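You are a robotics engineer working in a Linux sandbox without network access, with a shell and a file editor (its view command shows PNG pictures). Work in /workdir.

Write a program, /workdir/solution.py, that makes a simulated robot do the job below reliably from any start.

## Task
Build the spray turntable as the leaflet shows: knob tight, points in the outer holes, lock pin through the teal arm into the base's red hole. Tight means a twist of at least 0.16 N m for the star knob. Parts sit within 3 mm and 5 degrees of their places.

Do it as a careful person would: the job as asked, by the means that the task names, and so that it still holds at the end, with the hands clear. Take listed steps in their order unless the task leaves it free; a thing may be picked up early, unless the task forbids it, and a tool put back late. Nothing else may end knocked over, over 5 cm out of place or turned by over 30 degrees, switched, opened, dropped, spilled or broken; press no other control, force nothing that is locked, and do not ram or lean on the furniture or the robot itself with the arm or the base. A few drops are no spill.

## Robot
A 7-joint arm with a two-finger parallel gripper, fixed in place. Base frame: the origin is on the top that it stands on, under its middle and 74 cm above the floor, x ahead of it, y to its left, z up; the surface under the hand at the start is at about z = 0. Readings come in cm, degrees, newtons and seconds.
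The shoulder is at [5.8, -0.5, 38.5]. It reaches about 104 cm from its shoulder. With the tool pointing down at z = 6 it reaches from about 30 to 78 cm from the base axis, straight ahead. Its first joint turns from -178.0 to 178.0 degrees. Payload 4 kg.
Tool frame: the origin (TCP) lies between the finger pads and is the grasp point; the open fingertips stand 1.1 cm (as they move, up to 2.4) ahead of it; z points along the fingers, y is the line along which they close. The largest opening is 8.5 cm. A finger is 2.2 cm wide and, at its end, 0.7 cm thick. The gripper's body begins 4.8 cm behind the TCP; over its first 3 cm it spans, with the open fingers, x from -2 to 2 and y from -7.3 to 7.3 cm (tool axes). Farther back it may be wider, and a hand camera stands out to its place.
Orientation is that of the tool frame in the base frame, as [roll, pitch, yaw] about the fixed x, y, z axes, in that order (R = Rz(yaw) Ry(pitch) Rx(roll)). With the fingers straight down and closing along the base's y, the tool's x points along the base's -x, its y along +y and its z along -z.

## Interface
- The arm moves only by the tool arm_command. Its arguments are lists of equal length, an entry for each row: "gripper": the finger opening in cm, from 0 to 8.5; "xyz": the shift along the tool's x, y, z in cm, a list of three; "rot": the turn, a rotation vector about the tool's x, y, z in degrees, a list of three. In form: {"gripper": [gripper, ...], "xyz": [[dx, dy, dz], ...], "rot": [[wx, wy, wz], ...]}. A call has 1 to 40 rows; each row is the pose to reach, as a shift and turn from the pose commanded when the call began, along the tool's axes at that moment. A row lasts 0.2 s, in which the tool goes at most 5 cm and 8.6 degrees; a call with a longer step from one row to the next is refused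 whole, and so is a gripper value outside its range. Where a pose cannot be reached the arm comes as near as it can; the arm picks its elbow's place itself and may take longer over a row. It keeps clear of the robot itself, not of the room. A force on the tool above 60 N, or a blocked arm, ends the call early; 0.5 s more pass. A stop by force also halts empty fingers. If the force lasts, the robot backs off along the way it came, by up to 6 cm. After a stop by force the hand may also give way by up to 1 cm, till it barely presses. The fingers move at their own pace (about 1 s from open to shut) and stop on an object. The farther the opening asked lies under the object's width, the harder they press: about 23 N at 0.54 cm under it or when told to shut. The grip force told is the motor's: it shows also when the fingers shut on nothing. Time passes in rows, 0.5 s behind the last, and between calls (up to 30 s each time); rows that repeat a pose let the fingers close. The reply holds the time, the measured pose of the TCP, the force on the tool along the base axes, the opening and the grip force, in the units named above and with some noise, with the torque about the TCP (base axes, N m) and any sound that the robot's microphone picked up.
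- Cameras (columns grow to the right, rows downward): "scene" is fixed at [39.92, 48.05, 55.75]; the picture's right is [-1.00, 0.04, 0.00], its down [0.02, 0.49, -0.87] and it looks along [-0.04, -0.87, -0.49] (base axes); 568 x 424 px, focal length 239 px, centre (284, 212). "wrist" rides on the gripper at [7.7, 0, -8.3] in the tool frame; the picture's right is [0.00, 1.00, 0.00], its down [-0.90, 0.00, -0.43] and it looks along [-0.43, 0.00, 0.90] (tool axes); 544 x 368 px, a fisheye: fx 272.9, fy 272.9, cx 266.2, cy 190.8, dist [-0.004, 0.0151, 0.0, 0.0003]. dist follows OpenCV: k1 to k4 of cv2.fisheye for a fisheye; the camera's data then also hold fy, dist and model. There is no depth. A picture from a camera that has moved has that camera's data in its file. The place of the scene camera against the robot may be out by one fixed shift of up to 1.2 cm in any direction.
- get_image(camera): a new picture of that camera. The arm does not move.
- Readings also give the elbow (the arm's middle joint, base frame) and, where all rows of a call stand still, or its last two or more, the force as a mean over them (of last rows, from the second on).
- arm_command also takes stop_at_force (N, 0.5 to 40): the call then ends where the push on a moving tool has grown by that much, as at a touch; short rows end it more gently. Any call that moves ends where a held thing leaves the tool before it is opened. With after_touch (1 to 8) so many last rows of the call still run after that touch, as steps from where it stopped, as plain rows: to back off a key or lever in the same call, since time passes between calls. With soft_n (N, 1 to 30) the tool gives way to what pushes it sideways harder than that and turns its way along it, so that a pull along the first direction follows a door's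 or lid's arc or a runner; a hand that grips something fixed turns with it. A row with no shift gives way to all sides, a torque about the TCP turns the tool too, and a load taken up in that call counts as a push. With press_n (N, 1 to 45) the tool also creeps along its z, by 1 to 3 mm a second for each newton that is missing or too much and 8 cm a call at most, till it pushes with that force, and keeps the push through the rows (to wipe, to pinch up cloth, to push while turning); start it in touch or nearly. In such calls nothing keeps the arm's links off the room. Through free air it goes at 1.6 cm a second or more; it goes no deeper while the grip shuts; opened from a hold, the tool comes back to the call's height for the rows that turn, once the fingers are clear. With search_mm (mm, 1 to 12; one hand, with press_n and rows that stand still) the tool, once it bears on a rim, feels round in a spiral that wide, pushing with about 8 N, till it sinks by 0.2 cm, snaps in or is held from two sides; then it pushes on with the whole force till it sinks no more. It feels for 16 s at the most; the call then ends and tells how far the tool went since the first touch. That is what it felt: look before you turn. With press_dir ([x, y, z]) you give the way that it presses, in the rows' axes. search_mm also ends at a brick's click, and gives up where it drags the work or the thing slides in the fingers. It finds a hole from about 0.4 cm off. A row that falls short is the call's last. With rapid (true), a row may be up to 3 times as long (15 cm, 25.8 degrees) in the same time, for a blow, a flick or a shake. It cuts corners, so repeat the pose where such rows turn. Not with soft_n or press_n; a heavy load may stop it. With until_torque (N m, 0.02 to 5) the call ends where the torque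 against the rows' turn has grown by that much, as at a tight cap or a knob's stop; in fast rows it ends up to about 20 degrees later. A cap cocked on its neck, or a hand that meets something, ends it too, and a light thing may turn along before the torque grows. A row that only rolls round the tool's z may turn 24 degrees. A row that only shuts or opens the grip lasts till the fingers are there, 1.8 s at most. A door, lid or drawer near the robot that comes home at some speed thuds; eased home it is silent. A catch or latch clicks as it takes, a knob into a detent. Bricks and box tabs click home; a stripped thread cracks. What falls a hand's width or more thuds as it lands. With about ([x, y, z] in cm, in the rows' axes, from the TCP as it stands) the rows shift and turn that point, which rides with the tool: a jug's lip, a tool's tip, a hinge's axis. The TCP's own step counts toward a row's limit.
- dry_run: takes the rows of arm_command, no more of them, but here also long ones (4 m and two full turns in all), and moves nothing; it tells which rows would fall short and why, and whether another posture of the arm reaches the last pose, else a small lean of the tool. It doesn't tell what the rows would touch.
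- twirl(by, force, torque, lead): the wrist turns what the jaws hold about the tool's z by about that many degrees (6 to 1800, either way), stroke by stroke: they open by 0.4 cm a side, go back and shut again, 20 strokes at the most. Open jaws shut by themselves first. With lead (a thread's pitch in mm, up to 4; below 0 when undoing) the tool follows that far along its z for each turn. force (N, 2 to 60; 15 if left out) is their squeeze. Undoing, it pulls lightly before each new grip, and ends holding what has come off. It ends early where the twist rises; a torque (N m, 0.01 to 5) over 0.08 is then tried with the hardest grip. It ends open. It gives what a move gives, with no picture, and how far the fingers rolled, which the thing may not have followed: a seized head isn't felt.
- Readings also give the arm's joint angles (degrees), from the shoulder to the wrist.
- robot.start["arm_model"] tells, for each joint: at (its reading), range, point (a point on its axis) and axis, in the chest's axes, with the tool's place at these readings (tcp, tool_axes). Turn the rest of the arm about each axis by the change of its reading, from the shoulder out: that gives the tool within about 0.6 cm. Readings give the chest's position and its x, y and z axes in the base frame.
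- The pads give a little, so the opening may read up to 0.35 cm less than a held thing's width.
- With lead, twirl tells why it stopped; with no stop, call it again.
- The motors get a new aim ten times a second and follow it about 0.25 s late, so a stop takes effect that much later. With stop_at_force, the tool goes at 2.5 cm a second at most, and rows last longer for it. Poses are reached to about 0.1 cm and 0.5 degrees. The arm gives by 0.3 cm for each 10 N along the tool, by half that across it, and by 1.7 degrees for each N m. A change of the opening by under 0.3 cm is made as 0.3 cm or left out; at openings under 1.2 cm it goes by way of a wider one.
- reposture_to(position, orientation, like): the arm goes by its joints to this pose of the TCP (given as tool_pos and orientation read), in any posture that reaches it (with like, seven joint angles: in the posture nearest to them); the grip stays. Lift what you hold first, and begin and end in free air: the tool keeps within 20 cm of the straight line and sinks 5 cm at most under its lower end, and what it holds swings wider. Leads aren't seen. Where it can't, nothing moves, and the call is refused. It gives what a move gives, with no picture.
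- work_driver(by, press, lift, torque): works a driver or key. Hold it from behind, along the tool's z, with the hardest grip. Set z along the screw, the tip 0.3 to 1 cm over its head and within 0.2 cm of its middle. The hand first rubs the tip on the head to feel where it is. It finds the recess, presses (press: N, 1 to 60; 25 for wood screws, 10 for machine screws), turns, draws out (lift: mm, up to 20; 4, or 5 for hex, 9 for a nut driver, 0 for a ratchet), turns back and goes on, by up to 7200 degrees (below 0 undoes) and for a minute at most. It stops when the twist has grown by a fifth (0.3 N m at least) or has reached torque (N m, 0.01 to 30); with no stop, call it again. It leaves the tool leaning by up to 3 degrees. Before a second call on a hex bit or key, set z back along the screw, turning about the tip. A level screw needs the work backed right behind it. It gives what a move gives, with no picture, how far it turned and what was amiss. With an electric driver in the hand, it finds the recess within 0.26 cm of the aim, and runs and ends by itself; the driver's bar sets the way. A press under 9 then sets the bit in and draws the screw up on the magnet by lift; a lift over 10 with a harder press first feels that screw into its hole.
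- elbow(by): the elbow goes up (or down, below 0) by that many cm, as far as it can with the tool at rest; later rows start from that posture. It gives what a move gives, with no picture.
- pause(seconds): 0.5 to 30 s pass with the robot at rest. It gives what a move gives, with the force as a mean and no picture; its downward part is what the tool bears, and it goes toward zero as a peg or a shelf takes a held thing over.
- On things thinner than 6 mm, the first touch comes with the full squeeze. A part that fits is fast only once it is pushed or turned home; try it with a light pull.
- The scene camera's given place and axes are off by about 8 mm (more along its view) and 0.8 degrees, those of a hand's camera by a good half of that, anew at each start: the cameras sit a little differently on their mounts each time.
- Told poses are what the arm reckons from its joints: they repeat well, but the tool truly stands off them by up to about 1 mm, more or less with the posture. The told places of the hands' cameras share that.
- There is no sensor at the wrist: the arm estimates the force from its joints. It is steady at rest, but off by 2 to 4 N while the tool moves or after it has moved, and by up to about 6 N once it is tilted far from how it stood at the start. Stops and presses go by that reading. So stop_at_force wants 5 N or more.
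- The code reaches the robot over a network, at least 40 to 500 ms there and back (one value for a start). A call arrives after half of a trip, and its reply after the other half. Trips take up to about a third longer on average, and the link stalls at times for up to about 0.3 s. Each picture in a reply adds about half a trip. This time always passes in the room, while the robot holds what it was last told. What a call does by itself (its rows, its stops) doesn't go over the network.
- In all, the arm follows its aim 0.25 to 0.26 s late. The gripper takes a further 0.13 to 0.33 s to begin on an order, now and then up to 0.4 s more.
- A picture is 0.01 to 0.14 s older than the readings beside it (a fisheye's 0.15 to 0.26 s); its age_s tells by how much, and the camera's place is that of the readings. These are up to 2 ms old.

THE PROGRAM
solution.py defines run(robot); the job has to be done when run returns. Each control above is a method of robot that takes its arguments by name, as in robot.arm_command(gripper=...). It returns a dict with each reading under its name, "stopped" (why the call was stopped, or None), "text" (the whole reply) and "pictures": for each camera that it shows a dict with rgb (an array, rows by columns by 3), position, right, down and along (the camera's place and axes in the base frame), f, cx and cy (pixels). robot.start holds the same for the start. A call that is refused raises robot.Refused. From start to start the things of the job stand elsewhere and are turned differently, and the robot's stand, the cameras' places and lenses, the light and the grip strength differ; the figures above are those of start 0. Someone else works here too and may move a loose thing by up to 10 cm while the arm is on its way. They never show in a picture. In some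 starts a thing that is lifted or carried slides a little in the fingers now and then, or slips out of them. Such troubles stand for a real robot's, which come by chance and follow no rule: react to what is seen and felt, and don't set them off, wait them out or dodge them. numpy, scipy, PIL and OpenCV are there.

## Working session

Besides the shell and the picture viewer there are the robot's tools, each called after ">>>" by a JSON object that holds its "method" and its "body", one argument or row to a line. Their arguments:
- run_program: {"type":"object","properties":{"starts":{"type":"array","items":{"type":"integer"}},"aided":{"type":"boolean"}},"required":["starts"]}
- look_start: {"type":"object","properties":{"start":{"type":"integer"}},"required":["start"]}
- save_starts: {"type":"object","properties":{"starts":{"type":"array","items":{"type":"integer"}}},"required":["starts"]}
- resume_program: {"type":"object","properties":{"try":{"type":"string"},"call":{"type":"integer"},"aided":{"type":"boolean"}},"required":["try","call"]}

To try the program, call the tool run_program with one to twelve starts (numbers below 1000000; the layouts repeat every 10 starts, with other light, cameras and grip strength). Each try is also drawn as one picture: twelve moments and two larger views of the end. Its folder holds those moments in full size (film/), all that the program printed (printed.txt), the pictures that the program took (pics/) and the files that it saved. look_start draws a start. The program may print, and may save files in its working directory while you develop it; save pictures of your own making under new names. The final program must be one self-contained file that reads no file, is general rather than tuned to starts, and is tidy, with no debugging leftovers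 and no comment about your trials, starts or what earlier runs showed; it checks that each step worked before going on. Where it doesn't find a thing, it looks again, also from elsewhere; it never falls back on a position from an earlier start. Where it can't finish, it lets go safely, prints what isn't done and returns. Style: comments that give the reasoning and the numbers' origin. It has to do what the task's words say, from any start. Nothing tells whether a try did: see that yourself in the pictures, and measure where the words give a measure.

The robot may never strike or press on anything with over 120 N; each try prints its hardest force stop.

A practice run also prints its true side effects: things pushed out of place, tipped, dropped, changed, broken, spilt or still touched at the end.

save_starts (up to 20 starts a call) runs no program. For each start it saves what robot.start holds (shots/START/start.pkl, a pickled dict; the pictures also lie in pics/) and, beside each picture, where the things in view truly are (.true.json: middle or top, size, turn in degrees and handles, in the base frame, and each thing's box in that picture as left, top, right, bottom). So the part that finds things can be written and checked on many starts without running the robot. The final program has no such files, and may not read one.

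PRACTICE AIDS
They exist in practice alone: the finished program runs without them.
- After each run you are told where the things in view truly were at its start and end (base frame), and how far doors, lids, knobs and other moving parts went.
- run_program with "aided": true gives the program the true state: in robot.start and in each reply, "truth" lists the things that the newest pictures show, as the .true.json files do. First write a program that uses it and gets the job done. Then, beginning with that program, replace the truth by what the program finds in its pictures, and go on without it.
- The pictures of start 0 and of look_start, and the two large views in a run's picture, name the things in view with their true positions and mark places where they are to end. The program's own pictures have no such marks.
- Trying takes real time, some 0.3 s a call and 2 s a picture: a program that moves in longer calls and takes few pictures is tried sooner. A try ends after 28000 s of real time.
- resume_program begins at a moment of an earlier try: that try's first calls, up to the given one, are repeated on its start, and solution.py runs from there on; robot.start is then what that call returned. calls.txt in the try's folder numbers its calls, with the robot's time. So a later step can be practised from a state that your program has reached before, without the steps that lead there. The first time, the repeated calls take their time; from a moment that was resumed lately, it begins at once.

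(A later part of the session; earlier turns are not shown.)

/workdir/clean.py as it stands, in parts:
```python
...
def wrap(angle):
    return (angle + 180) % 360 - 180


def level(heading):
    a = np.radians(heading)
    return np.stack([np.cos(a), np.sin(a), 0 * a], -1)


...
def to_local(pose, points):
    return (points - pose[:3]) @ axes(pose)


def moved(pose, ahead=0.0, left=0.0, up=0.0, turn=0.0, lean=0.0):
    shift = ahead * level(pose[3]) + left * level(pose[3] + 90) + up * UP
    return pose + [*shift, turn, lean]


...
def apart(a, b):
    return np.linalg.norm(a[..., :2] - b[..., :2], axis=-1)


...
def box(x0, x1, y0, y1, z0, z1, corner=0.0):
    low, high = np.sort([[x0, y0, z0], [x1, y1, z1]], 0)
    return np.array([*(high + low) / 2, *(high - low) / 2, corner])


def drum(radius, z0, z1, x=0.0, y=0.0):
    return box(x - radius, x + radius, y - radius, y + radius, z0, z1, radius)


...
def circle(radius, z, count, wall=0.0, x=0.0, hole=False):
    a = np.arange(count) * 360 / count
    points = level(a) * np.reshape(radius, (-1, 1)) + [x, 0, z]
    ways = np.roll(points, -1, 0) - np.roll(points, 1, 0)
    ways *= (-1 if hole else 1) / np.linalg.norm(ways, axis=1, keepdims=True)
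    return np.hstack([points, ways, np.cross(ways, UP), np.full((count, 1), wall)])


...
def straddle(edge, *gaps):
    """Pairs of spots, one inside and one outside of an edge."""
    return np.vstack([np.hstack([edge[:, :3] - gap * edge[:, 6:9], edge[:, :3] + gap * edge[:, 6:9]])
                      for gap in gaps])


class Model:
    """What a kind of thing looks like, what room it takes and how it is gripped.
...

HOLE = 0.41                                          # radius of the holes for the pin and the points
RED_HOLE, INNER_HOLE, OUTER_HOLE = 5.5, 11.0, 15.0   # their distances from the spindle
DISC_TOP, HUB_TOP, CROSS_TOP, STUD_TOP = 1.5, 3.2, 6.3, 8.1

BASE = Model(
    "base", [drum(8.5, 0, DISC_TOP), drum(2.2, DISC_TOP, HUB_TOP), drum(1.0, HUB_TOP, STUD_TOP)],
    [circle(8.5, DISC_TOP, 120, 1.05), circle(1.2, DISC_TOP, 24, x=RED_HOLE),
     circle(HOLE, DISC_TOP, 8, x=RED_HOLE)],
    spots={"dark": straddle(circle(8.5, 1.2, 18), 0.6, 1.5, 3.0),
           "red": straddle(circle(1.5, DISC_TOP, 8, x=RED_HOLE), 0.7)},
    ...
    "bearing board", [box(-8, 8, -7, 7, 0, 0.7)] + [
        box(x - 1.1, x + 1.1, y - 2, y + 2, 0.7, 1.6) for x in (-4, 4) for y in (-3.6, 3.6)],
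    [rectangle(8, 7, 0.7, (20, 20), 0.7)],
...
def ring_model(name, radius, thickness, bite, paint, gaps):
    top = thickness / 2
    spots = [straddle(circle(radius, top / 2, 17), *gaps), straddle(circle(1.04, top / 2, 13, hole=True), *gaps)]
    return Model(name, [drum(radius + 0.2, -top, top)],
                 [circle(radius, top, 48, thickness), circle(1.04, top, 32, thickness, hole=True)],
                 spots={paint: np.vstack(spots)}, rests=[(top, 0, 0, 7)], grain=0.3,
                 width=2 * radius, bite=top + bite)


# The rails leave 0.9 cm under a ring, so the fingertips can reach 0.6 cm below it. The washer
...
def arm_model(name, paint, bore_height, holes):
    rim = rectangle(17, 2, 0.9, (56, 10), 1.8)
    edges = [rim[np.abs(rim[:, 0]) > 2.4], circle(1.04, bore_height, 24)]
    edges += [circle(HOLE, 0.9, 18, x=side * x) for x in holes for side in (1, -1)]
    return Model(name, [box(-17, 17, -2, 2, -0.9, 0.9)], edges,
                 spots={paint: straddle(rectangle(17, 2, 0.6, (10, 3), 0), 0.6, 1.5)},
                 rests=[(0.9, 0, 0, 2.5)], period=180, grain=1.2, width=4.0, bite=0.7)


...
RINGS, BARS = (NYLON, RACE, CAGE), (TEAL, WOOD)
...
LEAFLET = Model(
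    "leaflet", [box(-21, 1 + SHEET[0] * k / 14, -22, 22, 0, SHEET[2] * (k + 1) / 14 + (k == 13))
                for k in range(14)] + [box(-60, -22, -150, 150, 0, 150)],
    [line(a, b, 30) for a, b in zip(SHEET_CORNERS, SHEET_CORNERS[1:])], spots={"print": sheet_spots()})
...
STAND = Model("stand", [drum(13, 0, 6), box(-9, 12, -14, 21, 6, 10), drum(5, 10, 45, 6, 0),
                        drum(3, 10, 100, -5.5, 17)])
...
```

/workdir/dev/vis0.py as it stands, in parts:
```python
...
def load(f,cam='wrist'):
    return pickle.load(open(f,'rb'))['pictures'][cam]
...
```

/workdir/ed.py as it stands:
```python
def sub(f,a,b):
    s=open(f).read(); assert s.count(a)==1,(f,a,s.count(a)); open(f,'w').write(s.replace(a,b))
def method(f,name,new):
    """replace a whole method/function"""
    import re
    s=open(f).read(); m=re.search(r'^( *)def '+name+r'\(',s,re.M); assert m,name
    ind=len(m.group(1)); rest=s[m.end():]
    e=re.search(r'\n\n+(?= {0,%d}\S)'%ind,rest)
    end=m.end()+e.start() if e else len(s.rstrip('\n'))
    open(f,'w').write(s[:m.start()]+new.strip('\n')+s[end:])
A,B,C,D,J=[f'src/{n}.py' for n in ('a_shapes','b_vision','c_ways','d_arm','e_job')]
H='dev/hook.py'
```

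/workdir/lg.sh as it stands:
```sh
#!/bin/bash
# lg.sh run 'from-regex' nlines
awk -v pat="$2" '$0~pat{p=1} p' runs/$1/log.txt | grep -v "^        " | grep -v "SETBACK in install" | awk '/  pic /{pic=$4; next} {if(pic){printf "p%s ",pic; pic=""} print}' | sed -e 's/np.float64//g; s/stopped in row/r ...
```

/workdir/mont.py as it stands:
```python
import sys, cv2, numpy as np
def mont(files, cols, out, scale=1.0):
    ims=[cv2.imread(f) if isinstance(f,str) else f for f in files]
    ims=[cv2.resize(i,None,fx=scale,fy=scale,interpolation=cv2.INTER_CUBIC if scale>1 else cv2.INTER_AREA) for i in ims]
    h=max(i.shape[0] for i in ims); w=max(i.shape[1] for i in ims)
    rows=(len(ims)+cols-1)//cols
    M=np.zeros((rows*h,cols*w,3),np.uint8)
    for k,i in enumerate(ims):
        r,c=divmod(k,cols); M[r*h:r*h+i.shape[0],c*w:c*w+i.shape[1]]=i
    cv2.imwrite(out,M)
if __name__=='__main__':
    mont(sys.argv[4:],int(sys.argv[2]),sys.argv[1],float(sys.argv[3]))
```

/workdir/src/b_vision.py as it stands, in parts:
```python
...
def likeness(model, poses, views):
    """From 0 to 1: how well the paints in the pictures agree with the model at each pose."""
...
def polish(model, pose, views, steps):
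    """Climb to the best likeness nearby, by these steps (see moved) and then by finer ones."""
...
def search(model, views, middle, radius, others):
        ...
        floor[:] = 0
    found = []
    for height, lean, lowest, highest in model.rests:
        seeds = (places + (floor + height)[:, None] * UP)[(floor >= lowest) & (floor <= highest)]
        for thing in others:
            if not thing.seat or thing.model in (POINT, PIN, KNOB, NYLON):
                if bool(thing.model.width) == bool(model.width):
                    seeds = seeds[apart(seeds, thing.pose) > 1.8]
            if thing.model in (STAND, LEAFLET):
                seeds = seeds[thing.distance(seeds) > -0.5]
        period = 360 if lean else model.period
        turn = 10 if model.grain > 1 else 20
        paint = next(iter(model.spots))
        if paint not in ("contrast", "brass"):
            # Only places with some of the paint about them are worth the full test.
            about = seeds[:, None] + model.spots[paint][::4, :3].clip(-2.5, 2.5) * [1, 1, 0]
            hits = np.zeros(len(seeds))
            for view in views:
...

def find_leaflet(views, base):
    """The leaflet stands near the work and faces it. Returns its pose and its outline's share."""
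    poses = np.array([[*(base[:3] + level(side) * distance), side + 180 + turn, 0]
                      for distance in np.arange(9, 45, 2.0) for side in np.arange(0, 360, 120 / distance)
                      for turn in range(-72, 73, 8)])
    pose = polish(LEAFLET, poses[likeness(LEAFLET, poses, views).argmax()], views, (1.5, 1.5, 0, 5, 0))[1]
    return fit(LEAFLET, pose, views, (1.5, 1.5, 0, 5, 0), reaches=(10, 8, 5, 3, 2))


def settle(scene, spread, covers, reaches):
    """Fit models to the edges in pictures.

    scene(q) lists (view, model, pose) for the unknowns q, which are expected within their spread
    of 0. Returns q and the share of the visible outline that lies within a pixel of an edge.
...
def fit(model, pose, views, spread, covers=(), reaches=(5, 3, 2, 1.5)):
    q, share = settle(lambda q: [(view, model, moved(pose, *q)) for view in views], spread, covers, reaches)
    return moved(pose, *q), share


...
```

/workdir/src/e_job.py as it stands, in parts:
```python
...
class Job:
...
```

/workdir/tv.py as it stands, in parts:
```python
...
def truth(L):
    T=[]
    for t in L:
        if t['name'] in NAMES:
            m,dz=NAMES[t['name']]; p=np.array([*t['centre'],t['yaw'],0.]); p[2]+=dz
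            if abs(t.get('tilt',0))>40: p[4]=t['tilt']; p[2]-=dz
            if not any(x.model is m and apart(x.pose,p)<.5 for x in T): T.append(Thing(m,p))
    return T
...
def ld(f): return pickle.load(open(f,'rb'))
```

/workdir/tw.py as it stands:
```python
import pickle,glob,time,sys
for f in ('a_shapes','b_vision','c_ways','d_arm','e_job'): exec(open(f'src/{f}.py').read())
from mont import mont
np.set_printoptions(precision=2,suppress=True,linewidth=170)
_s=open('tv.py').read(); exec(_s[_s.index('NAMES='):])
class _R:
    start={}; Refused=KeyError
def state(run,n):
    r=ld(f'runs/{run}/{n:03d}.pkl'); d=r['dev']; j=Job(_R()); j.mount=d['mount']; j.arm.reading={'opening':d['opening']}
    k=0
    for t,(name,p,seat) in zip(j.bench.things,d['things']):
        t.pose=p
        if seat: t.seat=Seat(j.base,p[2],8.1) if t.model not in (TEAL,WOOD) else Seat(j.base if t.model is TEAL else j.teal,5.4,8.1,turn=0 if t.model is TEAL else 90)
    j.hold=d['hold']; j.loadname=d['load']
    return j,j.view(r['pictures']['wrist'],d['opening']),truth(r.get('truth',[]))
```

View /workdir/v/a.png

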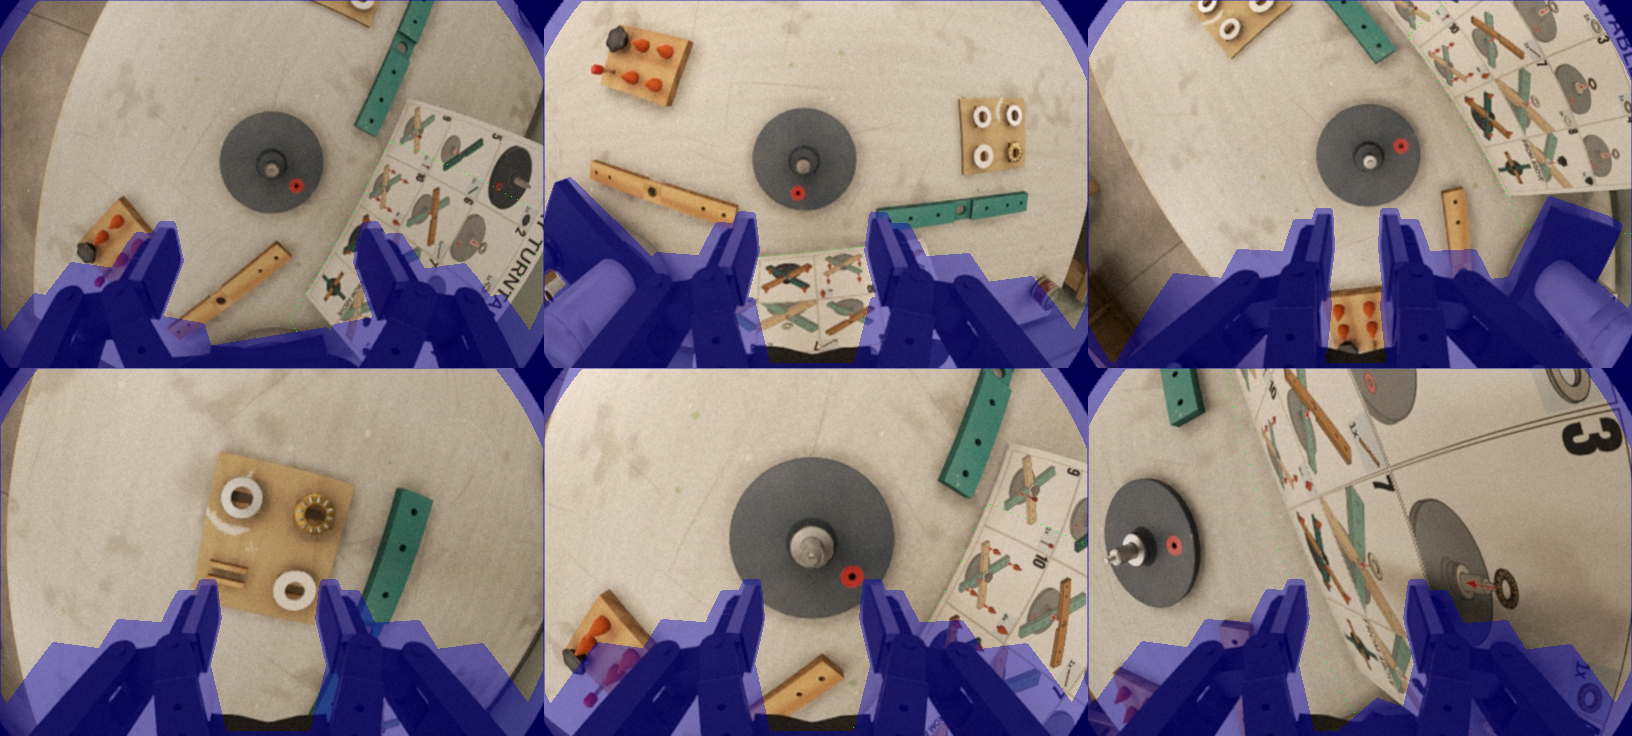

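```bash
cd /workdir && ./lg.sh 014_start46 '== nylon' 32 230; echo; ./lg.sh 014_start48 '== lower' 12; echo;  ./lg.sh 014_start45 '== tighten' 12; echo; grep -B6 -A3 "from where it was" runs/014_start49/log.txt | cut -c1-150 | head -24
```

```text
 281 c190 persist =================== nylon washer 
 281 c192 plan star knob hand [44.64 25.27 5.95 79.9 0. ] hold [ 0. 0. -1.35 0. -0. ] n6 
p55 286 c194 spot star knob 0.20 [44.74 25.1 4.6 79.87 0. ] err[-0.06 -0.2 -0. ] tilt0 
p56 288 c196 spot star knob 0.01 [44.76 25.1 4.6 79.81 0. ] err[-0.04 -0.2 -0. ] tilt0 
 291 c198 arm_c {'stop_at_force': 10} [44.72, 25.07, 5.95] F [0.1, -0.1, 0.7] o 6.05 [ 32 51 -2 104 3 26 44] 
 293 c199 pick [ 0.04 -0. -1.38 0. 0.1 ] o4.67 
p57 298 c202 measure_hold s1.00 [ 0.03 0.01 -1.41 0. 0.12] [ 50.53 -7.05 11.64 -15.33 0.19] err[-0.17 -0.05 0.04] tilt0 
 298 c202 track [50.67 -7.05 -0. 27.9 0. ] err[-0.13 -0.05 -0. ] a-0.1 tilt0 
p58 300 c204 measure_hold s0.98 [ 0.03 0. -1.41 0. 0.09] [ 50.65 -7.07 11.01 -14.83 -0.25] err[-0.15 -0.07 0.01] tilt0 
 300 c204 track [50.7 -7.05 -0. 27.9 0. ] err[-0.1 -0.05 -0. ] a-0.1 tilt0 
p59 301 c206 measure_hold s1.00 [ 0.03 0.01 -1.4 0. 0.12] [ 50.74 -7.02 10.96 -14.84 0.23] err[-0.16 -0.03 -0.04] tilt0 
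 301 c206 track [50.68 -7.03 -0. 27.9 0. ] err[-0.12 -0.03 -0. ] a-0.1 tilt0 
p60 302 c208 measure_hold s1.00 [ 0.03 -0. -1.41 -0. 0.14] [ 50.62 -7.07 10.96 -14.83 -0.2 ] err[-0.18 -0.07 -0.04] tilt0 
 302 c208 track [50.66 -7.04 -0. 27.9 0. ] err[-0.14 -0.04 -0. ] a-0.1 tilt0 
 305 c210 arm_c {'stop_at_force': 7} [50.68, -7.05, 11.18] F [1.0, -0.5, 0.1] o 4.67 [ 2 44 17 106 -22 33 14] ["row 5: TOUCH
 305 c210 insert True [ 0.04 -0.01 -0.03 -359.9 0.24] hand [ 50.64 -7.04 11.21 345. -0.14] 
p61 308 c213 track [50.65 -7.04 -0. 27.9 0. ] err[-0.15 -0.04 -0. ] a-0.1 tilt0 
 308 c213 sits star knob True share 0.97 [ 0.02 0. -0.04 0.52 0. ] 
 308 c213 confirm star knob True [ 50.65 -7.04 9.8 -14.9 0. ] err[-0.15 -0.04 -0. ] tilt0 
 308 c213 persist =================== star knob 
p62 314 c218 arm_c {'stop_at_force': 10} [50.67, -7.11, 11.11] F [0.7, -0.2, 1.3] o 6.05 [ 1 44 15 106 -20 33 18] 
 381 c219 twirl {'by': 1800} [50.81, -6.99, 11.28] F [0.4, 0.5, 0.8] o 6.92 [ 24 55 53 106 -56 51 -161] ['fingers rolled: 930.0', 'strokes: 6']
 445 c220 twirl {'by': 1800} [50.68, -7.0, 11.27] F [0.4, -0.4, -0.2] o 6.8 [ 23 54 52 106 -56 51 -161] ['fingers rolled: 720.0', 'strokes: 5']
 480 c221 twirl {'by': 1800} [50.82, -6.89, 12.11] F [-0.6, 1.0, -0.1] o 0.0 [ -2 43 10 104 -10 35 -21] ['fingers rolled: 180.0', 'strokes: 2', 'stopped: the grip shut on nothing']
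 482 c222 twirl {'by': 1800} [50.82, -6.9, 12.11] F [-0.3, 1.0, -0.3] o 0.0 [ -2 43 10 104 -10 34 -21] ['fingers rolled: 0.0', 'strokes: 0', 'stopped: the jaws are shut, and hold nothing']
 484 c223 twirl {'by': 1800} [50.82, -6.9, 12.11] F [-0.3, 1.0, -0.3] o 0.0 [ -2 43 10 104 -10 34 -21] ['fingers rolled: 0.0', 'strokes: 0', 'stopped: the jaws are shut, and hold nothing']
p65 501 c235 SETBACK in take_stock the base is not where it was
p68 519 c246 take_stock mount [-0.04 -0.21 0.69 -0.04 -0.56 0.33]
p69 532 c251 arm_c {'stop_at_force': 10} [50.63, -7.08, 11.13] F [0.8, -0.7, -0.7] o 6.0 [-10 44 -1 105 2 31 -1] 
 564 c252 twirl {'by': 1800} [50.75, -7.09, 11.17] F [-0.3, 0.2, 0.3] o 6.67 [ 6 45 22 105 -27 36 -60] ['fingers rolled: 300.0', 'strokes: 4', 'stopped: the twist at the wrist rose to the torque asked for']
p70 565 c254 track [50.65 -7.03 -0. 27.9 0. ] err[-0.15 -0.03 -0. ] a-0.1 tilt0 
 565 c254 sits star knob True share 1.00 [ 0.03 -0.01 0.07 0.76 0. ] 

 62 c30 persist =================== lower bearing race 
p9 68 c33 seek [ 81.12 -26.31 1.85 -0. -0. ] err[ 0.02 -0.01 -0.05] tilt0 
 68 c35 plan roller cage hand [ 80.9 -25.92 3.27 300. 35. ] hold [ -0.45 -0. -1.42 0. -35. ] n6 
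p10 72 c37 spot roller cage 0.07 [ 81.06 -26.28 1.85 300. -0. ] err[-0.04 0.02 -0.05] tilt0 
p11 74 c39 spot roller cage 0.02 [ 81.05 -26.28 1.85 300. -0. ] err[-0.05 0.02 -0.05] tilt0 
 77 c41 arm_c {'stop_at_force': 10} [80.79, -25.78, 3.19] F [0.9, -1.6, -1.2] o 5.29 [ 2 80 32 49 -1 34 -60] 
 81 c43 SETBACK in pick the jaws shut to 4.5 cm, which is not the roller cage's width
p14 100 c55 take_stock mount [-0.14 -0. 0.13 -0.04 0.35 -0.31]
 100 c57 plan roller cage hand [ 81.25 -26.02 3.83 300. 25. ] hold [ -0.45 0. -1.97 0. -25. ] n6 
p15 114 c59 spot roller cage 0.39 [ 81.08 -26.27 1.85 300. -0. ] err[-0.02 0.03 -0.05] tilt0 
p16 116 c61 spot roller cage 0.04 [ 81.1 -26.3 1.85 300. 0. ] err[ 0. -0. -0.05] tilt0 
 119 c63 arm_c {'stop_at_force': 10} [80.91, -25.91, 3.81] F [1.8, -1.4, -0.4] o 5.15 [-10 80 10 36 13 48 -58] 

 491 c246 persist =================== tightening the knob 
 491 c246 SETBACK in plan there is no way to take the lock pin to its place
 491 c246 SETBACK in pick there is no way to take the lock pin to its place
 523 c247 arm_c {} [45.06, -4.8, 14.71] F [-1.0, -0.8, -0.5] o 6.8 [ -36 44 -43 115 -134 -41 -45] ['stops so far: 1']
 532 c248 repos {} [45.02, -4.73, 35.01] F [0.8, 0.4, -1.7] o 6.8 [ -6 8 1 109 0 52 0] ['stops so far: 1']
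p55 537 c251 arm_c {} [45.01, -4.81, 35.01] F [0.4, -0.4, -0.5] o 6.8 [-19 12 -6 105 -10 59 71] ['stops so far: 1']
p56 540 c254 arm_c {} [45.01, -4.79, 35.0] F [0.6, -0.4, -0.3] o 6.8 [ -4 8 2 109 1 52 -8] ['stops so far: 1']
 544 c255 arm_c {} [44.94, -4.77, 35.0] F [0.2, -0.7, -0.7] o 6.8 [ 7 12 9 105 8 59 -70] ['stops so far: 1']
p57 544 c256 SETBACK in take_stock the base is not where it was
 546 c257 arm_c {} [44.94, -4.77, 34.99] F [0.2, -0.7, -0.7] o 6.8 [ 7 12 9 105 8 59 -70] ['stops so far: 1']
 551 c259 arm_c {} [39.07, -3.98, 35.02] F [0.7, -0.5, 0.1] o 6.8 [ -6 1 5 117 -6 53 32] ['stops so far: 1']
p58 556 c262 arm_c {} [39.05, -4.1, 35.01] F [0.8, -0.4, -0.2] o 6.8 [-13 7 4 111 -12 63 101] ['stops so far: 1']

 155 c100 confirm teal arm True [ 44.44 -17.86   5.4   53.88   0.  ] err[ 0.14  0.14 -0.  ] a-0.1 tilt0 
 155 c100 persist =================== teal arm 
 155 c102 plan wooden arm hand [ 26.34  -1.38   2.73 320.02 -15.  ] hold [-3.53 -0.   -2.84  0.   15.  ] n6 
 161 c104   pic 30
 161 c104 spot wooden arm 0.12 [ 23.07   1.22   0.9  319.99  -0.  ] err[0.07 0.02 0.  ] a-0.0 tilt0 
 163 c106   pic 31
 163 c106 SETBACK in spot the wooden arm lies 7 cm from where it was
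 163 c106 SETBACK in pick the wooden arm lies 7 cm from where it was
 170 c110   pic 32
 175 c113   pic 33
 182 c117   pic 34
```

```bash
cd /workdir && for r in runs/01[34]*/log.txt; do grep -B1 " twirl" $r | sed -e 's/F \[[^]]*\]//; s/  */ /g; s/{[^}]*}//' | cut -c1-150; echo; done | cat -s | head -70; ./lg.sh 014_start49 'wooden arm lies' 16; grep -c . runs/014_start49/log.txt
```

```text
 299 c165 arm_c  [28.64, 40.96, 11.17] o 5.36 [ 51 46 -14 102 18 35 -16] 
 366 c166 twirl  [28.59, 41.03, 11.02] o 6.95 [ 88 51 43 104 -49 45 -169] ['fingers rolled: 930.0', 'strokes: 6']
 429 c167 twirl  [28.59, 40.89, 10.89] o 6.95 [ 88 52 43 104 -50 45 -168] ['fingers rolled: 720.0', 'strokes: 5']
 486 c168 twirl  [28.53, 41.03, 10.88] o 6.92 [ 76 46 23 104 -29 35 -101] ['fingers rolled: 501.0', 'strokes: 5', 'stopped: the twist at the wrist ros

 408 c220 arm_c  [47.05, -2.57, 11.25] o 5.36 [ -5 41 -2 113 2 26 2] 
 476 c221 twirl  [46.95, -2.6, 10.95] o 6.84 [ 31 52 53 115 -61 46 -161] ['fingers rolled: 940.0', 'strokes: 6']
 539 c222 twirl  [46.96, -2.66, 10.86] o 6.84 [ 30 51 52 116 -61 45 -161] ['fingers rolled: 720.0', 'strokes: 5']
 597 c223 twirl  [46.92, -2.63, 10.76] o 6.92 [ 16 44 30 115 -42 32 -81] ['fingers rolled: 476.0', 'strokes: 5', 'stopped: the twist at the wrist rose

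 320 c170 arm_c  [28.57, 40.92, 11.09] o 5.95 [ 57 45 -6 102 7 34 -6] 
 388 c171 twirl  [28.55, 41.03, 10.88] o 6.94 [ 89 52 44 103 -48 46 -169] ['fingers rolled: 930.0', 'strokes: 6']
 451 c172 twirl  [28.59, 40.99, 10.64] o 6.94 [ 88 52 43 103 -50 46 -167] ['fingers rolled: 720.0', 'strokes: 5']
 507 c173 twirl  [28.56, 41.03, 10.65] o 6.91 [ 74 46 21 103 -29 36 -99] ['fingers rolled: 501.0', 'strokes: 5', 'stopped: the twist at the wrist rose

 320 c225 arm_c  [45.44, -12.07, 11.13] o 6.05 [-32 43 -21 113 30 30 -27] ['hardest press of base, trunk or arm so far: 71 N', 'stops so far: 1']
 387 c226 twirl  [45.57, -12.05, 10.99] o 6.72 [ 18 52 53 114 -59 46 -166] ['hardest press of base, trunk or arm so far: 71 N', 'stops so far: 1', 'fi
 449 c227 twirl  [45.51, -12.0, 10.8] o 6.72 [ 19 54 56 114 -61 49 -165] ['hardest press of base, trunk or arm so far: 71 N', 'stops so far: 1', 'fing
 505 c228 twirl  [45.56, -12.03, 10.71] o 6.75 [ 6 46 35 113 -43 36 -84] ['hardest press of base, trunk or arm so far: 71 N', 'stops so far: 1', 'fing

 304 c241 arm_c  [45.09, -4.79, 11.13] o 6.05 [ -39 51 -47 116 -120 -41 125] ['stops so far: 1']
 374 c242 twirl  [45.11, -4.78, 10.86] o 6.8 [ -10 40 -4 116 -174 -25 -136] ['stops so far: 1', 'fingers rolled: 1030.0', 'strokes: 6']
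 437 c243 twirl  [44.95, -4.85, 10.77] o 6.88 [ -8 40 -2 117 -176 -23 -154] ['stops so far: 1', 'fingers rolled: 740.0', 'strokes: 5']
 490 c244 twirl  [45.06, -4.83, 10.7] o 6.8 [ -33 48 -38 116 -128 -35 -50] ['stops so far: 1', 'fingers rolled: 373.0', 'strokes: 5', 'stopped: the tw

 314 c218 arm_c  [50.67, -7.11, 11.11] o 6.05 [ 1 44 15 106 -20 33 18] 
 381 c219 twirl  [50.81, -6.99, 11.28] o 6.92 [ 24 55 53 106 -56 51 -161] ['fingers rolled: 930.0', 'strokes: 6']
 445 c220 twirl  [50.68, -7.0, 11.27] o 6.8 [ 23 54 52 106 -56 51 -161] ['fingers rolled: 720.0', 'strokes: 5']
 480 c221 twirl  [50.82, -6.89, 12.11] o 0.0 [ -2 43 10 104 -10 35 -21] ['fingers rolled: 180.0', 'strokes: 2', 'stopped: the grip shut on nothing']
 482 c222 twirl  [50.82, -6.9, 12.11] o 0.0 [ -2 43 10 104 -10 34 -21] ['fingers rolled: 0.0', 'strokes: 0', 'stopped: the jaws are shut, and hold not
 484 c223 twirl  [50.82, -6.9, 12.11] o 0.0 [ -2 43 10 104 -10 34 -21] ['fingers rolled: 0.0', 'strokes: 0', 'stopped: the jaws are shut, and hold not
--
 532 c251 arm_c  [50.63, -7.08, 11.13] o 6.0 [-10 44 -1 105 2 31 -1] 
 564 c252 twirl  [50.75, -7.09, 11.17] o 6.67 [ 6 45 22 105 -27 36 -60] ['fingers rolled: 300.0', 'strokes: 4', 'stopped: the twist at the wrist rose 

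 290 c184 arm_c  [44.65, -2.38, 11.17] o 6.05 [-27 45 -33 117 48 32 -45] 
 356 c185 twirl  [44.64, -2.42, 10.9] o 6.83 [ 29 49 49 120 -61 41 -161] ['fingers rolled: 940.0', 'strokes: 6']
 419 c186 twirl  [44.7, -2.37, 10.83] o 6.83 [ 31 50 52 120 -63 43 -160] ['fingers rolled: 720.0', 'strokes: 5']
 477 c187 twirl  [44.67, -2.4, 10.78] o 6.83 [ 18 43 32 120 -46 30 -83] ['fingers rolled: 476.0', 'strokes: 5', 'stopped: the twist at the wrist rose 

 292 c191 arm_c  [44.33, -17.87, 11.1] o 6.04 [-33 42 -12 111 16 28 -15] 
 358 c192 twirl  [44.25, -17.93, 10.81] o 6.84 [ 8 52 51 113 -60 46 -156] ['fingers rolled: 930.0', 'strokes: 6']
 422 c193 twirl  [44.3, -18.0, 10.6] o 6.92 [ 10 54 55 113 -62 49 -165] ['fingers rolled: 730.0', 'strokes: 5']
 478 c194 twirl  [44.35, -17.9, 10.49] o 6.84 [ -1 47 36 112 -46 37 -87] ['fingers rolled: 476.0', 'strokes: 5', 'stopped: the twist at the wrist rose

 163 c106 SETBACK in spot the wooden arm lies 7 cm from where it was
 163 c106 SETBACK in pick the wooden arm lies 7 cm from where it was
p34 182 c117 take_stock mount [-0.42 -0.01 -0.42 -0.59 0.59 -0.07]
 182 c119 plan wooden arm hand [ 21.78 4.28 2.73 320.15 -25. ] hold [-3.18 -0. -3.5 0. 25. ] n6 
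p35 195 c121 spot wooden arm 0.10 [ 18.37 7. 0.9 320.1 0. ] err[ 0.07 -0. -0. ] a0.1 tilt0 
p36 198 c123 spot wooden arm 0.03 [ 18.34 7.01 0.9 320.11 -0. ] err[0.04 0.01 0. ] a0.1 tilt0 
 202 c125 arm_c {'stop_at_force': 10} [21.68, 4.28, 2.82] F [1.3, 0.5, 0.7] o 5.36 [-20 60 -14 140 -2 4 -27] 
 204 c126 pick [-3.1 -0. -3.57 0. 24.9 ] o4.0 
p37 210 c129 measure_hold s0.53 [-2.68 -0.03 -3.68 0.32 37.75] [ 44.78 -18.23 10. -35.72 12.68] err[ 0.28 -0.13 0.4 ] a0.3 tilt12 
 210 c129 track [ 44.49 -17.99 5.4 54.05 0. ] err[ 0.19 0.01 -0. ] a0.0 tilt0 
p38 212 c131 measure_hold s0.91 [-2.74 0.03 -4.21 -0.18 36.74] [ 44.3 -17.73 9.33 -36.52 -1.15] err[ 0.1 -0.03 -0.07] a-0.5 tilt1 
 212 c131 track [ 44.51 -18.06 5.4 54.16 0. ] err[ 0.21 -0.06 -0. ] a0.2 tilt0 
p39 214 c133 measure_hold s0.96 [-2.74 0.02 -4.21 -0.2 36.76] [ 44.55 -18.1 9.69 -36.03 -0.11] err[ 0.05 0. -0.01] a-0.0 tilt0 
 214 c133 track [ 44.52 -18.06 5.4 54.17 -0. ] err[ 0.22 -0.06 -0. ] a0.2 tilt0 
p40 216 c135 measure_hold s0.94 [-2.74 0.02 -4.21 -0.2 36.75] [ 44.55 -18.08 9.77 -36.04 -0.11] err[ 0.05 0.02 -0.03] a-0.0 tilt0 
 216 c135 track [ 44.51 -18.02 5.4 54.12 -0. ] err[ 0.21 -0.02 -0. ] a0.1 tilt0 
369
```

```bash
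cd /workdir && cat > t39.py <<'E'
from tw import *
import os
# every change of a loose thing's true place while it is not in the hand
for run in sorted(os.listdir('runs')):
    if not run.startswith(('009','013','014','011')): continue
    last={}
    for f in sorted(glob.glob(f'runs/{run}/*.pkl')):
        r=ld(f)
        if 'truth' not in r or 'dev' not in r: continue
        for t in r['truth']:
            n=t['name']
            if n in ('bearing race','painting point'): continue
            c=np.array(t['centre'])
            if n in last and np.linalg.norm(c[:2]-last[n][0][:2])>0.35 and abs(c[2]-last[n][0][2])<0.3 and r['dev']['load']!=n and last[n][2]!=n:
                print(run,f[-7:-4],n,last[n][0],last[n][1],'->',c,t['yaw'])
            last[n]=(c,t['yaw'],r['dev']['load'])
E
timeout 300 python t39.py
```

```text
011_start35 057 four inch roller cover [-20.9  11.7   5.1] 148.0 -> [-22.3  21.6   5.1] 171.0
011_start35 058 four inch roller cover [-22.3  21.6   5.1] 171.0 -> [-20.9  11.7   5.1] 148.0
011_start35 058 four inch roller cover [-20.9  11.7   5.1] 148.0 -> [-22.3  21.6   5.1] 171.0
011_start36 030 four inch roller cover [-17.3   8.1   5.1] 148.0 -> [-18.7  18.    5.1] 171.0
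011_start36 031 four inch roller cover [-18.7  18.    5.1] 171.0 -> [-17.3   8.1   5.1] 148.0
011_start36 031 four inch roller cover [-17.3   8.1   5.1] 148.0 -> [-18.7  18.    5.1] 171.0
013_start32 006 leaflet [ 5.  44.3 13.3] 94.0 -> [ 1.7 43.6 13.3] 97.0
013_start33 006 roller cage [ 75.5 -39.4   1.9] 142.0 -> [ 74.9 -39.5   1.9] 141.0
013_start33 006 nylon washer [ 69.2 -34.5   1.8] 142.0 -> [ 68.7 -34.4   1.8] 141.0
013_start33 006 bearing board [ 74.6 -34.1   0.8] 142.0 -> [ 74.1 -34.2   0.8] 140.0
013_start37 011 roller cage [ 78.7 -16.1   1.9] 172.0 -> [ 78.2 -16.2   1.9] 170.0
013_start37 011 nylon washer [ 70.8 -15.1   1.8] 172.0 -> [ 70.4 -14.9   1.8] 170.0
013_start37 011 bearing board [ 75.3 -12.    0.8] 172.0 -> [ 74.9 -12.    0.8] 170.0
014_start42 004 leaflet [ 5.  44.3 13.3] 94.0 -> [ 2.  44.1 13.3] 94.0
014_start43 006 bearing board [ 74.6 -34.1   0.8] 142.0 -> [ 74.3 -34.3   0.8] 140.0
014_start43 011 roller cage [ 75.5 -39.4   1.9] 142.0 -> [ 75.1 -39.6   1.9] 141.0
014_start43 013 leaflet [ 28.2 -32.3  13.3] 140.0 -> [ 24.9 -33.3  13.3] 143.0
014_start43 014 leaflet [ 24.9 -33.3  13.3] 143.0 -> [ 24.8 -34.   13.3] 144.0
014_start43 025 nylon washer [ 68.9 -34.5   1.8] 140.0 -> [ 69.  -34.    1.8] 140.0
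014_start43 025 bearing board [ 74.3 -34.3   0.8] 140.0 -> [ 74.3 -33.8   0.8] 140.0
014_start44 023 lower cross arm [40.9 13.8 29.1] -159.0 -> [43.6 11.6 29.1] -98.0
014_start44 024 lower cross arm [43.6 11.6 29.1] -98.0 -> [41.4 17.1 29. ] 142.0
014_start44 034 lower cross arm [36.1 26.3 29.2] 177.0 -> [37.7 23.2 29.1] -124.0
014_start44 046 lower cross arm [41.7 12.4 29.1] -134.0 -> [45.  11.5 29.1] -74.0
014_start44 047 lower cross arm [45.  11.5 29.1] -74.0 -> [40.5 15.8 29.1] 166.0
014_start45 011 leaflet [ 28.4 -24.1  13.3] 137.0 -> [ 28.6 -23.8  13.3] 137.0
014_start45 026 nylon washer [ 73.5 -14.8   1.8] 138.0 -> [ 73.1 -14.5   1.8] 135.0
014_start45 026 bearing board [ 78.8 -14.8   0.8] 138.0 -> [ 78.  -14.7   0.8] 133.0
014_start45 036 four inch roller cover [-20.9  11.7   5.1] 148.0 -> [-22.3  21.6   5.1] 171.0
014_start46 036 four inch roller cover [-17.3   8.1   5.1] 148.0 -> [-18.7  18.    5.1] 171.0
014_start46 037 four inch roller cover [-18.7  18.    5.1] 171.0 -> [-17.3   8.1   5.1] 148.0
014_start46 037 four inch roller cover [-17.3   8.1   5.1] 148.0 -> [-18.7  18.    5.1] 171.0
014_start47 014 roller cage [ 78.7 -16.1   1.9] 172.0 -> [ 78.4 -16.3   1.9] 171.0
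014_start48 017 bearing board [ 78.6 -21.5   0.8] 160.0 -> [ 78.3 -21.8   0.8] 159.0
014_start49 020 nylon washer [ 65.4 -28.1   1.8] 171.0 -> [ 65.7 -28.4   1.8] 175.0
014_start49 031 upper cross arm [23.   1.2  0.9] 140.0 -> [18.3  7.   0.9] 140.0
014_start49 038 upper cross arm [ 44.5 -18.1   9.6] 144.0 -> [ 44.2 -17.7   9.4] 144.0
014_start49 039 upper cross arm [ 44.2 -17.7   9.4] 144.0 -> [ 44.5 -18.1   9.7] 144.0
```

```bash
cd /workdir && cat t22.py; cat t19.py; python - <<'E'
import pickle
for f in ('runs/009_start20/001.pkl','runs/011_start30/005.pkl'):
    r=pickle.load(open(f,'rb')); print(r.keys(), r.get('dev',{}).keys())
E
```

```text
exec(open('tw.py').read())
M=ld('v/mounts.pkl'); LY=ld('v/layouts.pkl')
import collections; E=collections.defaultdict(list)
for s in range(20,30):
    D=f'runs/009_start{s}/'; T=truth(sum([ld(f)['truth'] for f in glob.glob(D+'00*.pkl')],[])); t0=time.time()
    j=Job(_R()); j.mount=M[s]; j.base.pose=[t for t in T if t.model is BASE][0].pose; j.leaflet.pose=LY[s-20][-1][1]
    def V(f):
        r=ld(f); j.arm.reading={'opening':r['state']['opening']}; return j.view(r['pictures']['wrist'],r['state']['opening'])
    W=[V(f) for f in sorted(glob.glob(D+'00[123]*.pkl'))]; j.take_stock(W); out=[]
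    for t in j.bench.things[2:-1]:
        if t.pose is None: out.append(t.model.name+' NONE'); continue
        c=min([x for x in T if x.model is t.model],key=lambda x:apart(x.pose,t.pose)); e=np.linalg.norm(c.pose[:3]-t.pose[:3])
        l=likeness(t.model,t.pose[None],W)[0]; m=l+measure(t.model,t.pose,W,[])[1]; j.mistakes=[(t.model,t.pose)]; fm=j.locate(t,W,j.base.pose,70)[0] if t.model.width and t.model not in BARS else 0; j.mistakes=[]; E[t.model.name].append([e,l,m,fm])
        if e>.3 or abs(c.pose[4]-t.pose[4])>10: out.append(f'{t.model.name} {e:.2f} t{t.pose[4]:.0f}')
    for f in sorted(glob.glob(D+'00[4567]*.pkl')):
        v=V(f)
        for t in j.bench.things[6:-1]:
            if t.pose is not None and v.pixels(t.pose[None,:3])[2][0] and apart(t.pose,v.place)<12:
                m,p=j.locate(t,[v],t.pose,3,t.pose); l=0 if p is None else likeness(t.model,p[None],[v])[0]
                if p is None: out.append('close none '+t.model.name); continue
                c=min([x for x in T if x.model is t.model],key=lambda x:apart(x.pose,p)); e=np.linalg.norm(c.pose[:3]-p[:3])
                riv=max([j.locate(t,[v],p,.5,p,k)[0] for k in RINGS if t.model in RINGS and k is not t.model],default=0)
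                E['close '+t.model.name].append([e,l,m-l,m-riv]+([(p[3]-c.pose[3]+30)%60] if t.model is KNOB else []))
                if e>.25 or m-riv<.05: out.append(f'close {t.model.name} e{e:.2f} l{l:.2f} m{m:.2f} riv{riv:.2f}')
    print(s,round(time.time()-t0),out,flush=True)
for k,a in E.items(): a=np.array(a); print('%-22s'%k,len(a),'mean',a.mean(0),'min',a.min(0),'max',a.max(0))
# offline planner test on true layouts
import pickle,time,sys
exec(open('clean.py').read())
np.set_printoptions(precision=1,suppress=True,linewidth=170)
LY=pickle.load(open('v/layouts.pkl','rb'))
class R:
    start={}
    Refused=KeyError
class FA:
    jaws=5.
    def reaches(s,w): return True
for s in map(int,sys.argv[1:]):
    j=Job(R()); j.arm=FA()
    for n,p in LY[s][:]:
        if n!='stand':
            t=next(t for t in j.bench.things if t.model.name==n and t.pose is None); t.pose=p.copy()
    if s==2: j.leaflet.pose=np.array([11.1,44.8,0,7,0])
    j.arm.pose=j.home(); print('layout',s)
    for name,f in j.steps.items():
        if not hasattr(f,'args'): continue
        model,seats=f.args
        t0=time.time(); seats=[x for x in seats if all(t.seat is not x for t in j.fitted())]
        t=min([t for t in j.all(model) if not t.seat],key=lambda t:apart(t.pose,j.base.pose)-abs(t.pose[4]))
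        try: way,hold=j.plan(t,seats)
        except Setback: way=None
        if way is None: print('   FAIL',name,t.last_seen); t.seat=seats[0]; t.pose=t.seat.pose(0); continue
        w2,seat,fall=next(j.deliveries(t,way[-1],hold,seats))
        print('  %-18s'%name,'pick',way[-1],'hold',hold[[0,2,4]],'n',len(way),len(w2),'zmax %.0f'%max(w[2] for w in w2),'place',w2[-1],'fall %.2f'%fall,'%.1fs'%(time.time()-t0))
        t.seat=seat; t.pose=seat.pose(carried(w2[-1],hold)[3]); j.arm.pose=moved(w2[-1],up=6)
        if model is TEAL: t.pose[3]=j.base.pose[3]Traceback (most recent call last):
  File "<stdin>", line 3, in <module>
FileNotFoundError: [Errno 2] No such file or directory: 'runs/009_start20/001.pkl'
```

```bash
cd /workdir && ls runs/009_start20 | head -5; ls runs/011_start30 | head -4; cat > t40.py <<'E'
# gather first surveys of all runs into one file
from tw import *
import os
M=ld('v/mounts.pkl'); S=[]
for run in sorted(os.listdir('runs')):
    fs=sorted(glob.glob(f'runs/{run}/*.pkl'))
    if len(fs)<6 or run<'009': continue
    s=int(run.split('start')[1]); rs=[ld(f) for f in fs[:6]]
    if 'wrist' not in rs[0]['pictures']: print('skip',run); continue
    mount=M[s] if run.startswith('009') else rs[4]['dev']['mount']
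    op=[(r.get('dev') or r['state'])['opening'] for r in rs[:3]]
    if op[0]<8: print('skip',run); continue
    S.append((run,mount,[r['pictures']['wrist'] for r in rs[:3]],op,sum([r['truth'] for r in rs[:3]],[])))
pickle.dump(S,open('v/surveys.pkl','wb')); print([s[0] for s in S])
E
timeout 200 python t40.py
cat > t41.py <<'E'
from tw import *
for run,mount,pics,op,L in ld('v/surveys.pkl')[int(sys.argv[1])::2]:
    T=truth(L); j=Job(_R()); j.mount=mount; W=list(map(j.view,pics,op)); base=[t for t in T if t.model is BASE][0].pose
    t0=time.time(); p,sh=find_leaflet(W,base); lf=[t for t in L if t['name']=='leaflet']
    e=None
    if lf:
        h=lf[0]['yaw']-90; h+=180*(abs(wrap(h-p[3]))>90)
        e=np.array([*to_local(moved(np.array([*lf[0]['centre'][:2],0,h,0]),9.3),p[:3])[:2],wrap(p[3]-h)])
    print(run,'share %.2f like %.2f'%(sh,likeness(LEAFLET,p[None],W)[0]),e,'%.1fs'%(time.time()-t0),flush=True)
E
(timeout 500 python t41.py 0 > v/o0 & timeout 500 python t41.py 1 > v/o1; wait; sort v/o0 v/o1)
```

```text
000_start.pkl
001_survey.pkl
002_survey.pkl
003_survey.pkl
004_race.pkl
001.pkl
002.pkl
003.pkl
004.pklTraceback (most recent call last):
  File "/workdir/t40.py", line 11, in <module>
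    op=[(r.get('dev') or r['state'])['opening'] for r in rs[:3]]
                         ~^^^^^^^^^
KeyError: 'state'
Traceback (most recent call last):
  File "/workdir/t41.py", line 2, in <module>
    for run,mount,pics,op,L in ld('v/surveys.pkl')[int(sys.argv[1])::2]:
                               ~~^^^^^^^^^^^^^^^^^
  File "<string>", line 17, in ld
FileNotFoundError: [Errno 2] No such file or directory: 'v/surveys.pkl'
Traceback (most recent call last):
  File "/workdir/t41.py", line 2, in <module>
    for run,mount,pics,op,L in ld('v/surveys.pkl')[int(sys.argv[1])::2]:
                               ~~^^^^^^^^^^^^^^^^^
  File "<string>", line 17, in ld
FileNotFoundError: [Errno 2] No such file or directory: 'v/surveys.pkl'
```

```bash
cd /workdir && grep -E "^        bearing race|SETBACK in (plan|spot)|seek" runs/014_start40/log.txt | cut -c1-130; sed -i "s/    if 'wrist' not in rs\[0\]\['pictures'\]/    if run.startswith('009'): rs=rs[1:]\n    if 'wrist' not in rs[0]['pictures']/" t40.py; timeout 200 python t40.py; (timeout 500 python t41.py 0 > v/o0 & timeout 500 python t41.py 1 > v/o1; wait; sort v/o0 v/o1)
```

```text
        bearing race [ 80.27 -18.49   1.8    0.    -0.  ] err[0.07 0.11 0.  ] tilt0
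        bearing race [ 72.36 -17.07   1.8   -0.    -0.  ] err[0.06 0.03 0.  ] tilt0
  44 c18 SETBACK in spot a close look shows no bearing race where it was
        bearing race [ 80.24 -18.48   1.8    0.    -0.  ] err[0.04 0.12 0.  ] tilt0
        bearing race none
 144 c78 seek [ 72.27 -17.11   1.8   -0.    -0.  ] err[-0.03 -0.01  0.  ] tilt0 
 152 c84 SETBACK in spot a close look shows no bearing race where it was
        bearing race none
 191 c98 seek [ 72.18 -17.08   1.8    0.    -0.  ] err[-0.12  0.02  0.  ] tilt0 
 199 c104 SETBACK in spot a close look shows no bearing race where it was
        bearing race none
 237 c118 seek [ 72.2  -17.06   1.8    0.    -0.  ] err[-0.1   0.04  0.  ] tilt0 
 245 c124 SETBACK in spot a close look shows no bearing race where it was
        bearing race [ 64.08 -43.53   2.    -0.    -0.  ] err[ -8.22 -26.43   0.2 ] tilt0
 265 c135 SETBACK in plan there is no way to take the bearing race to its place
        bearing race [ 51.68 -12.26   1.7   -0.    -0.  ] err[-0.22 -0.56 -1.7 ] tilt0
 298 c146 SETBACK in plan there is no way to take the bearing race to its place
        bearing race [ 51.49 -12.19   1.7   -0.    -0.  ] err[-0.41 -0.49 -1.7 ] tilt0
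 332 c157 SETBACK in plan there is no way to take the bearing race to its place
        bearing race [ 51.54 -12.17   1.7   -0.    -0.  ] err[-0.36 -0.47 -1.7 ] tilt0
 359 c168 SETBACK in plan there is no way to take the bearing race to its placeTraceback (most recent call last):
  File "/workdir/t40.py", line 11, in <module>
    mount=M[s] if run.startswith('009') else rs[4]['dev']['mount']
                                             ~~~~~^^^^^^^
KeyError: 'dev'
Traceback (most recent call last):
  File "/workdir/t41.py", line 2, in <module>
    for run,mount,pics,op,L in ld('v/surveys.pkl')[int(sys.argv[1])::2]:
                               ~~^^^^^^^^^^^^^^^^^
  File "<string>", line 17, in ld
FileNotFoundError: [Errno 2] No such file or directory: 'v/surveys.pkl'
Traceback (most recent call last):
  File "/workdir/t41.py", line 2, in <module>
    for run,mount,pics,op,L in ld('v/surveys.pkl')[int(sys.argv[1])::2]:
                               ~~^^^^^^^^^^^^^^^^^
  File "<string>", line 17, in ld
FileNotFoundError: [Errno 2] No such file or directory: 'v/surveys.pkl'
```

```bash
cd /workdir && cp -r src src_014 && python - <<'E'
from ed import *
# --- shapes
sub(A,'box(x - 1.1, x + 1.1, y - 2, y + 2, 0.7, 1.6)','box(x - 1.2, x + 1.2, y - 2.1, y + 2.1, 0.7, 1.6)')
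sub(A,'''    top = thickness / 2
    spots = [straddle(circle(radius, top / 2, 17), *gaps), straddle(circle(1.04, top / 2, 13, hole=True), *gaps)]
    return Model(name, [drum(radius + 0.2, -top, top)],
                 [circle(radius, top, 48, thickness), circle(1.04, top, 32, thickness, hole=True)],
''','''    top = thickness / 2
    spots = [straddle(circle(radius, top / 2, 17), *gaps),
             straddle(circle(BORE, top / 2, 13, hole=True), *gaps)]
    # The edges are rounded, so the ring looks a little slimmer than it is.
    wall = thickness - 0.04
    return Model(name, [drum(radius + 0.2, -top, top)],
                 [circle(radius - 0.015, top, 48, wall), circle(BORE + 0.015, top, 32, wall, hole=True)],
''')
sub(A,'circle(1.04, bore_height, 24)','circle(BORE, bore_height, 24)')
sub(A,'''HOLE = 0.41                                          # radius of the holes for the pin and the points
RED_HOLE, INNER_HOLE, OUTER_HOLE = 5.5, 11.0, 15.0   # their distances from the spindle
''','''BORE, HOLE = 1.04, 0.41                              # radii of the holes for the spindle and for the pegs
RED_HOLE, INNER_HOLE, OUTER_HOLE = 5.5, 11.0, 15.0   # distances from the spindle
''')
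# --- vision
sub(B,'''            if thing.model in (STAND, LEAFLET):
''','''            if thing.model is BASE and model in RINGS:
                seeds = seeds[apart(seeds, thing.pose) > 3]
            if thing.model in (STAND, LEAFLET):
''')
method(B,'find_leaflet','''
def find_leaflet(views, base):
    """The leaflet stands near the work and faces it. Returns its pose and its outline's share."""
    poses = np.array([[*(base[:3] + level(side) * distance), side + 180 + turn, 0]
                      for distance in np.arange(9, 45, 2.0) for side in np.arange(0, 360, 120 / distance)
                      for turn in range(-72, 73, 8)])
    steps = (1.5, 1.5, 0, 5, 0)
    pose = polish(LEAFLET, poses[likeness(LEAFLET, poses, views).argmax()], views, steps)[1]
    # The lines between its panels look like its sides, so places further along it are tried too.
    starts = [polish(LEAFLET, moved(pose, left=left), views, steps)[1] for left in (0, -4, 4, -8, 8, -12, 12)]
    fits = [fit(LEAFLET, start, views, steps, reaches=(10, 8, 5, 3, 2)) for start in starts]
    return max(fits, key=lambda pair: pair[1] + likeness(LEAFLET, pair[0][None], views)[0])
''')
E
sed -i "s/if len(fs)<6 or run<'009': continue/if len(fs)<8 or run<'009' or run[:3] in ('010','012'): continue/" t40.py; timeout 200 python t40.py; (timeout 500 python t41.py 0 > v/o0 & timeout 500 python t41.py 1 > v/o1; wait; sort v/o0 v/o1)
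```

```text
['009_start20', '009_start21', '009_start22', '009_start23', '009_start24', '009_start25', '009_start26', '009_start27', '009_start28', '009_start29', '011_start30', '011_start35', '011_start36', '013_start32', '013_start33', '013_start37', '014_start40', '014_start41', '014_start42', '014_start43', '014_start44', '014_start45', '014_start46', '014_start47', '014_start48', '014_start49']Traceback (most recent call last):
  File "/workdir/t41.py", line 3, in <module>
    T=truth(L); j=Job(_R()); j.mount=mount; W=list(map(j.view,pics,op)); base=[t for t in T if t.model is BASE][0].pose
                      ^^
NameError: name '_R' is not defined
Traceback (most recent call last):
  File "/workdir/t41.py", line 3, in <module>
    T=truth(L); j=Job(_R()); j.mount=mount; W=list(map(j.view,pics,op)); base=[t for t in T if t.model is BASE][0].pose
                      ^^
NameError: name '_R' is not defined
```

```bash
cd /workdir && sed -i "s/^from tw import \*/exec(open('tw.py').read())/" t41.py; (timeout 550 python t41.py 0 > v/o0 & timeout 550 python t41.py 1 > v/o1; wait; sort v/o0 v/o1)
```

```text
009_start20 share 0.86 like 0.76 [-0.07  0.   -0.24] 1.4s
009_start21 share 0.88 like 0.81 [0.21 0.17 0.29] 1.4s
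009_start22 share 0.84 like 0.75 [ 0.27 -0.09  0.24] 1.2s
009_start23 share 0.80 like 0.72 [ 0.16 -0.11  0.36] 1.3s
009_start24 share 0.97 like 0.78 None 1.3s
009_start25 share 0.88 like 0.80 [0.21 0.19 0.36] 1.4s
009_start26 share 0.84 like 0.80 [ 0.12  0.09 -0.29] 1.3s
009_start27 share 0.87 like 0.85 [0.09 0.1  0.4 ] 1.3s
009_start28 share 0.83 like 0.77 [0.05 0.04 0.01] 1.2s
009_start29 share 0.86 like 0.83 [ 0.14 -0.08 -0.34] 1.3s
011_start30 share 0.88 like 0.81 [ 0.08  0.12 -0.04] 1.3s
011_start35 share 0.82 like 0.81 [0.14 0.18 0.32] 1.3s
011_start36 share 0.87 like 0.80 [ 0.08  0.01 -0.28] 1.3s
013_start32 share 0.89 like 0.73 [ 0.22 -0.14  0.05] 1.2s
013_start33 share 0.83 like 0.70 [0.14 0.01 0.22] 1.3s
013_start37 share 0.86 like 0.81 [0.04 0.19 0.42] 1.2s
014_start40 share 0.88 like 0.71 [-0.12  0.    0.07] 1.3s
014_start41 share 0.88 like 0.81 [0.08 0.3  0.39] 1.2s
014_start42 share 0.88 like 0.74 [ 0.18 -0.05 -0.03] 1.2s
014_start43 share 0.83 like 0.67 [-0.01  0.15  0.23] 1.2s
014_start44 share 0.98 like 0.81 None 1.2s
014_start45 share 0.90 like 0.81 [0.17 0.22 0.31] 1.2s
014_start46 share 0.86 like 0.77 [-0.11  0.16 -0.27] 1.2s
014_start47 share 0.86 like 0.83 [-0.09  0.07  0.59] 1.2s
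014_start48 share 0.81 like 0.76 [ 0.12 -0.07  0.19] 1.2s
014_start49 share 0.84 like 0.80 [ 0.25 -0.05 -0.31] 1.2s
```

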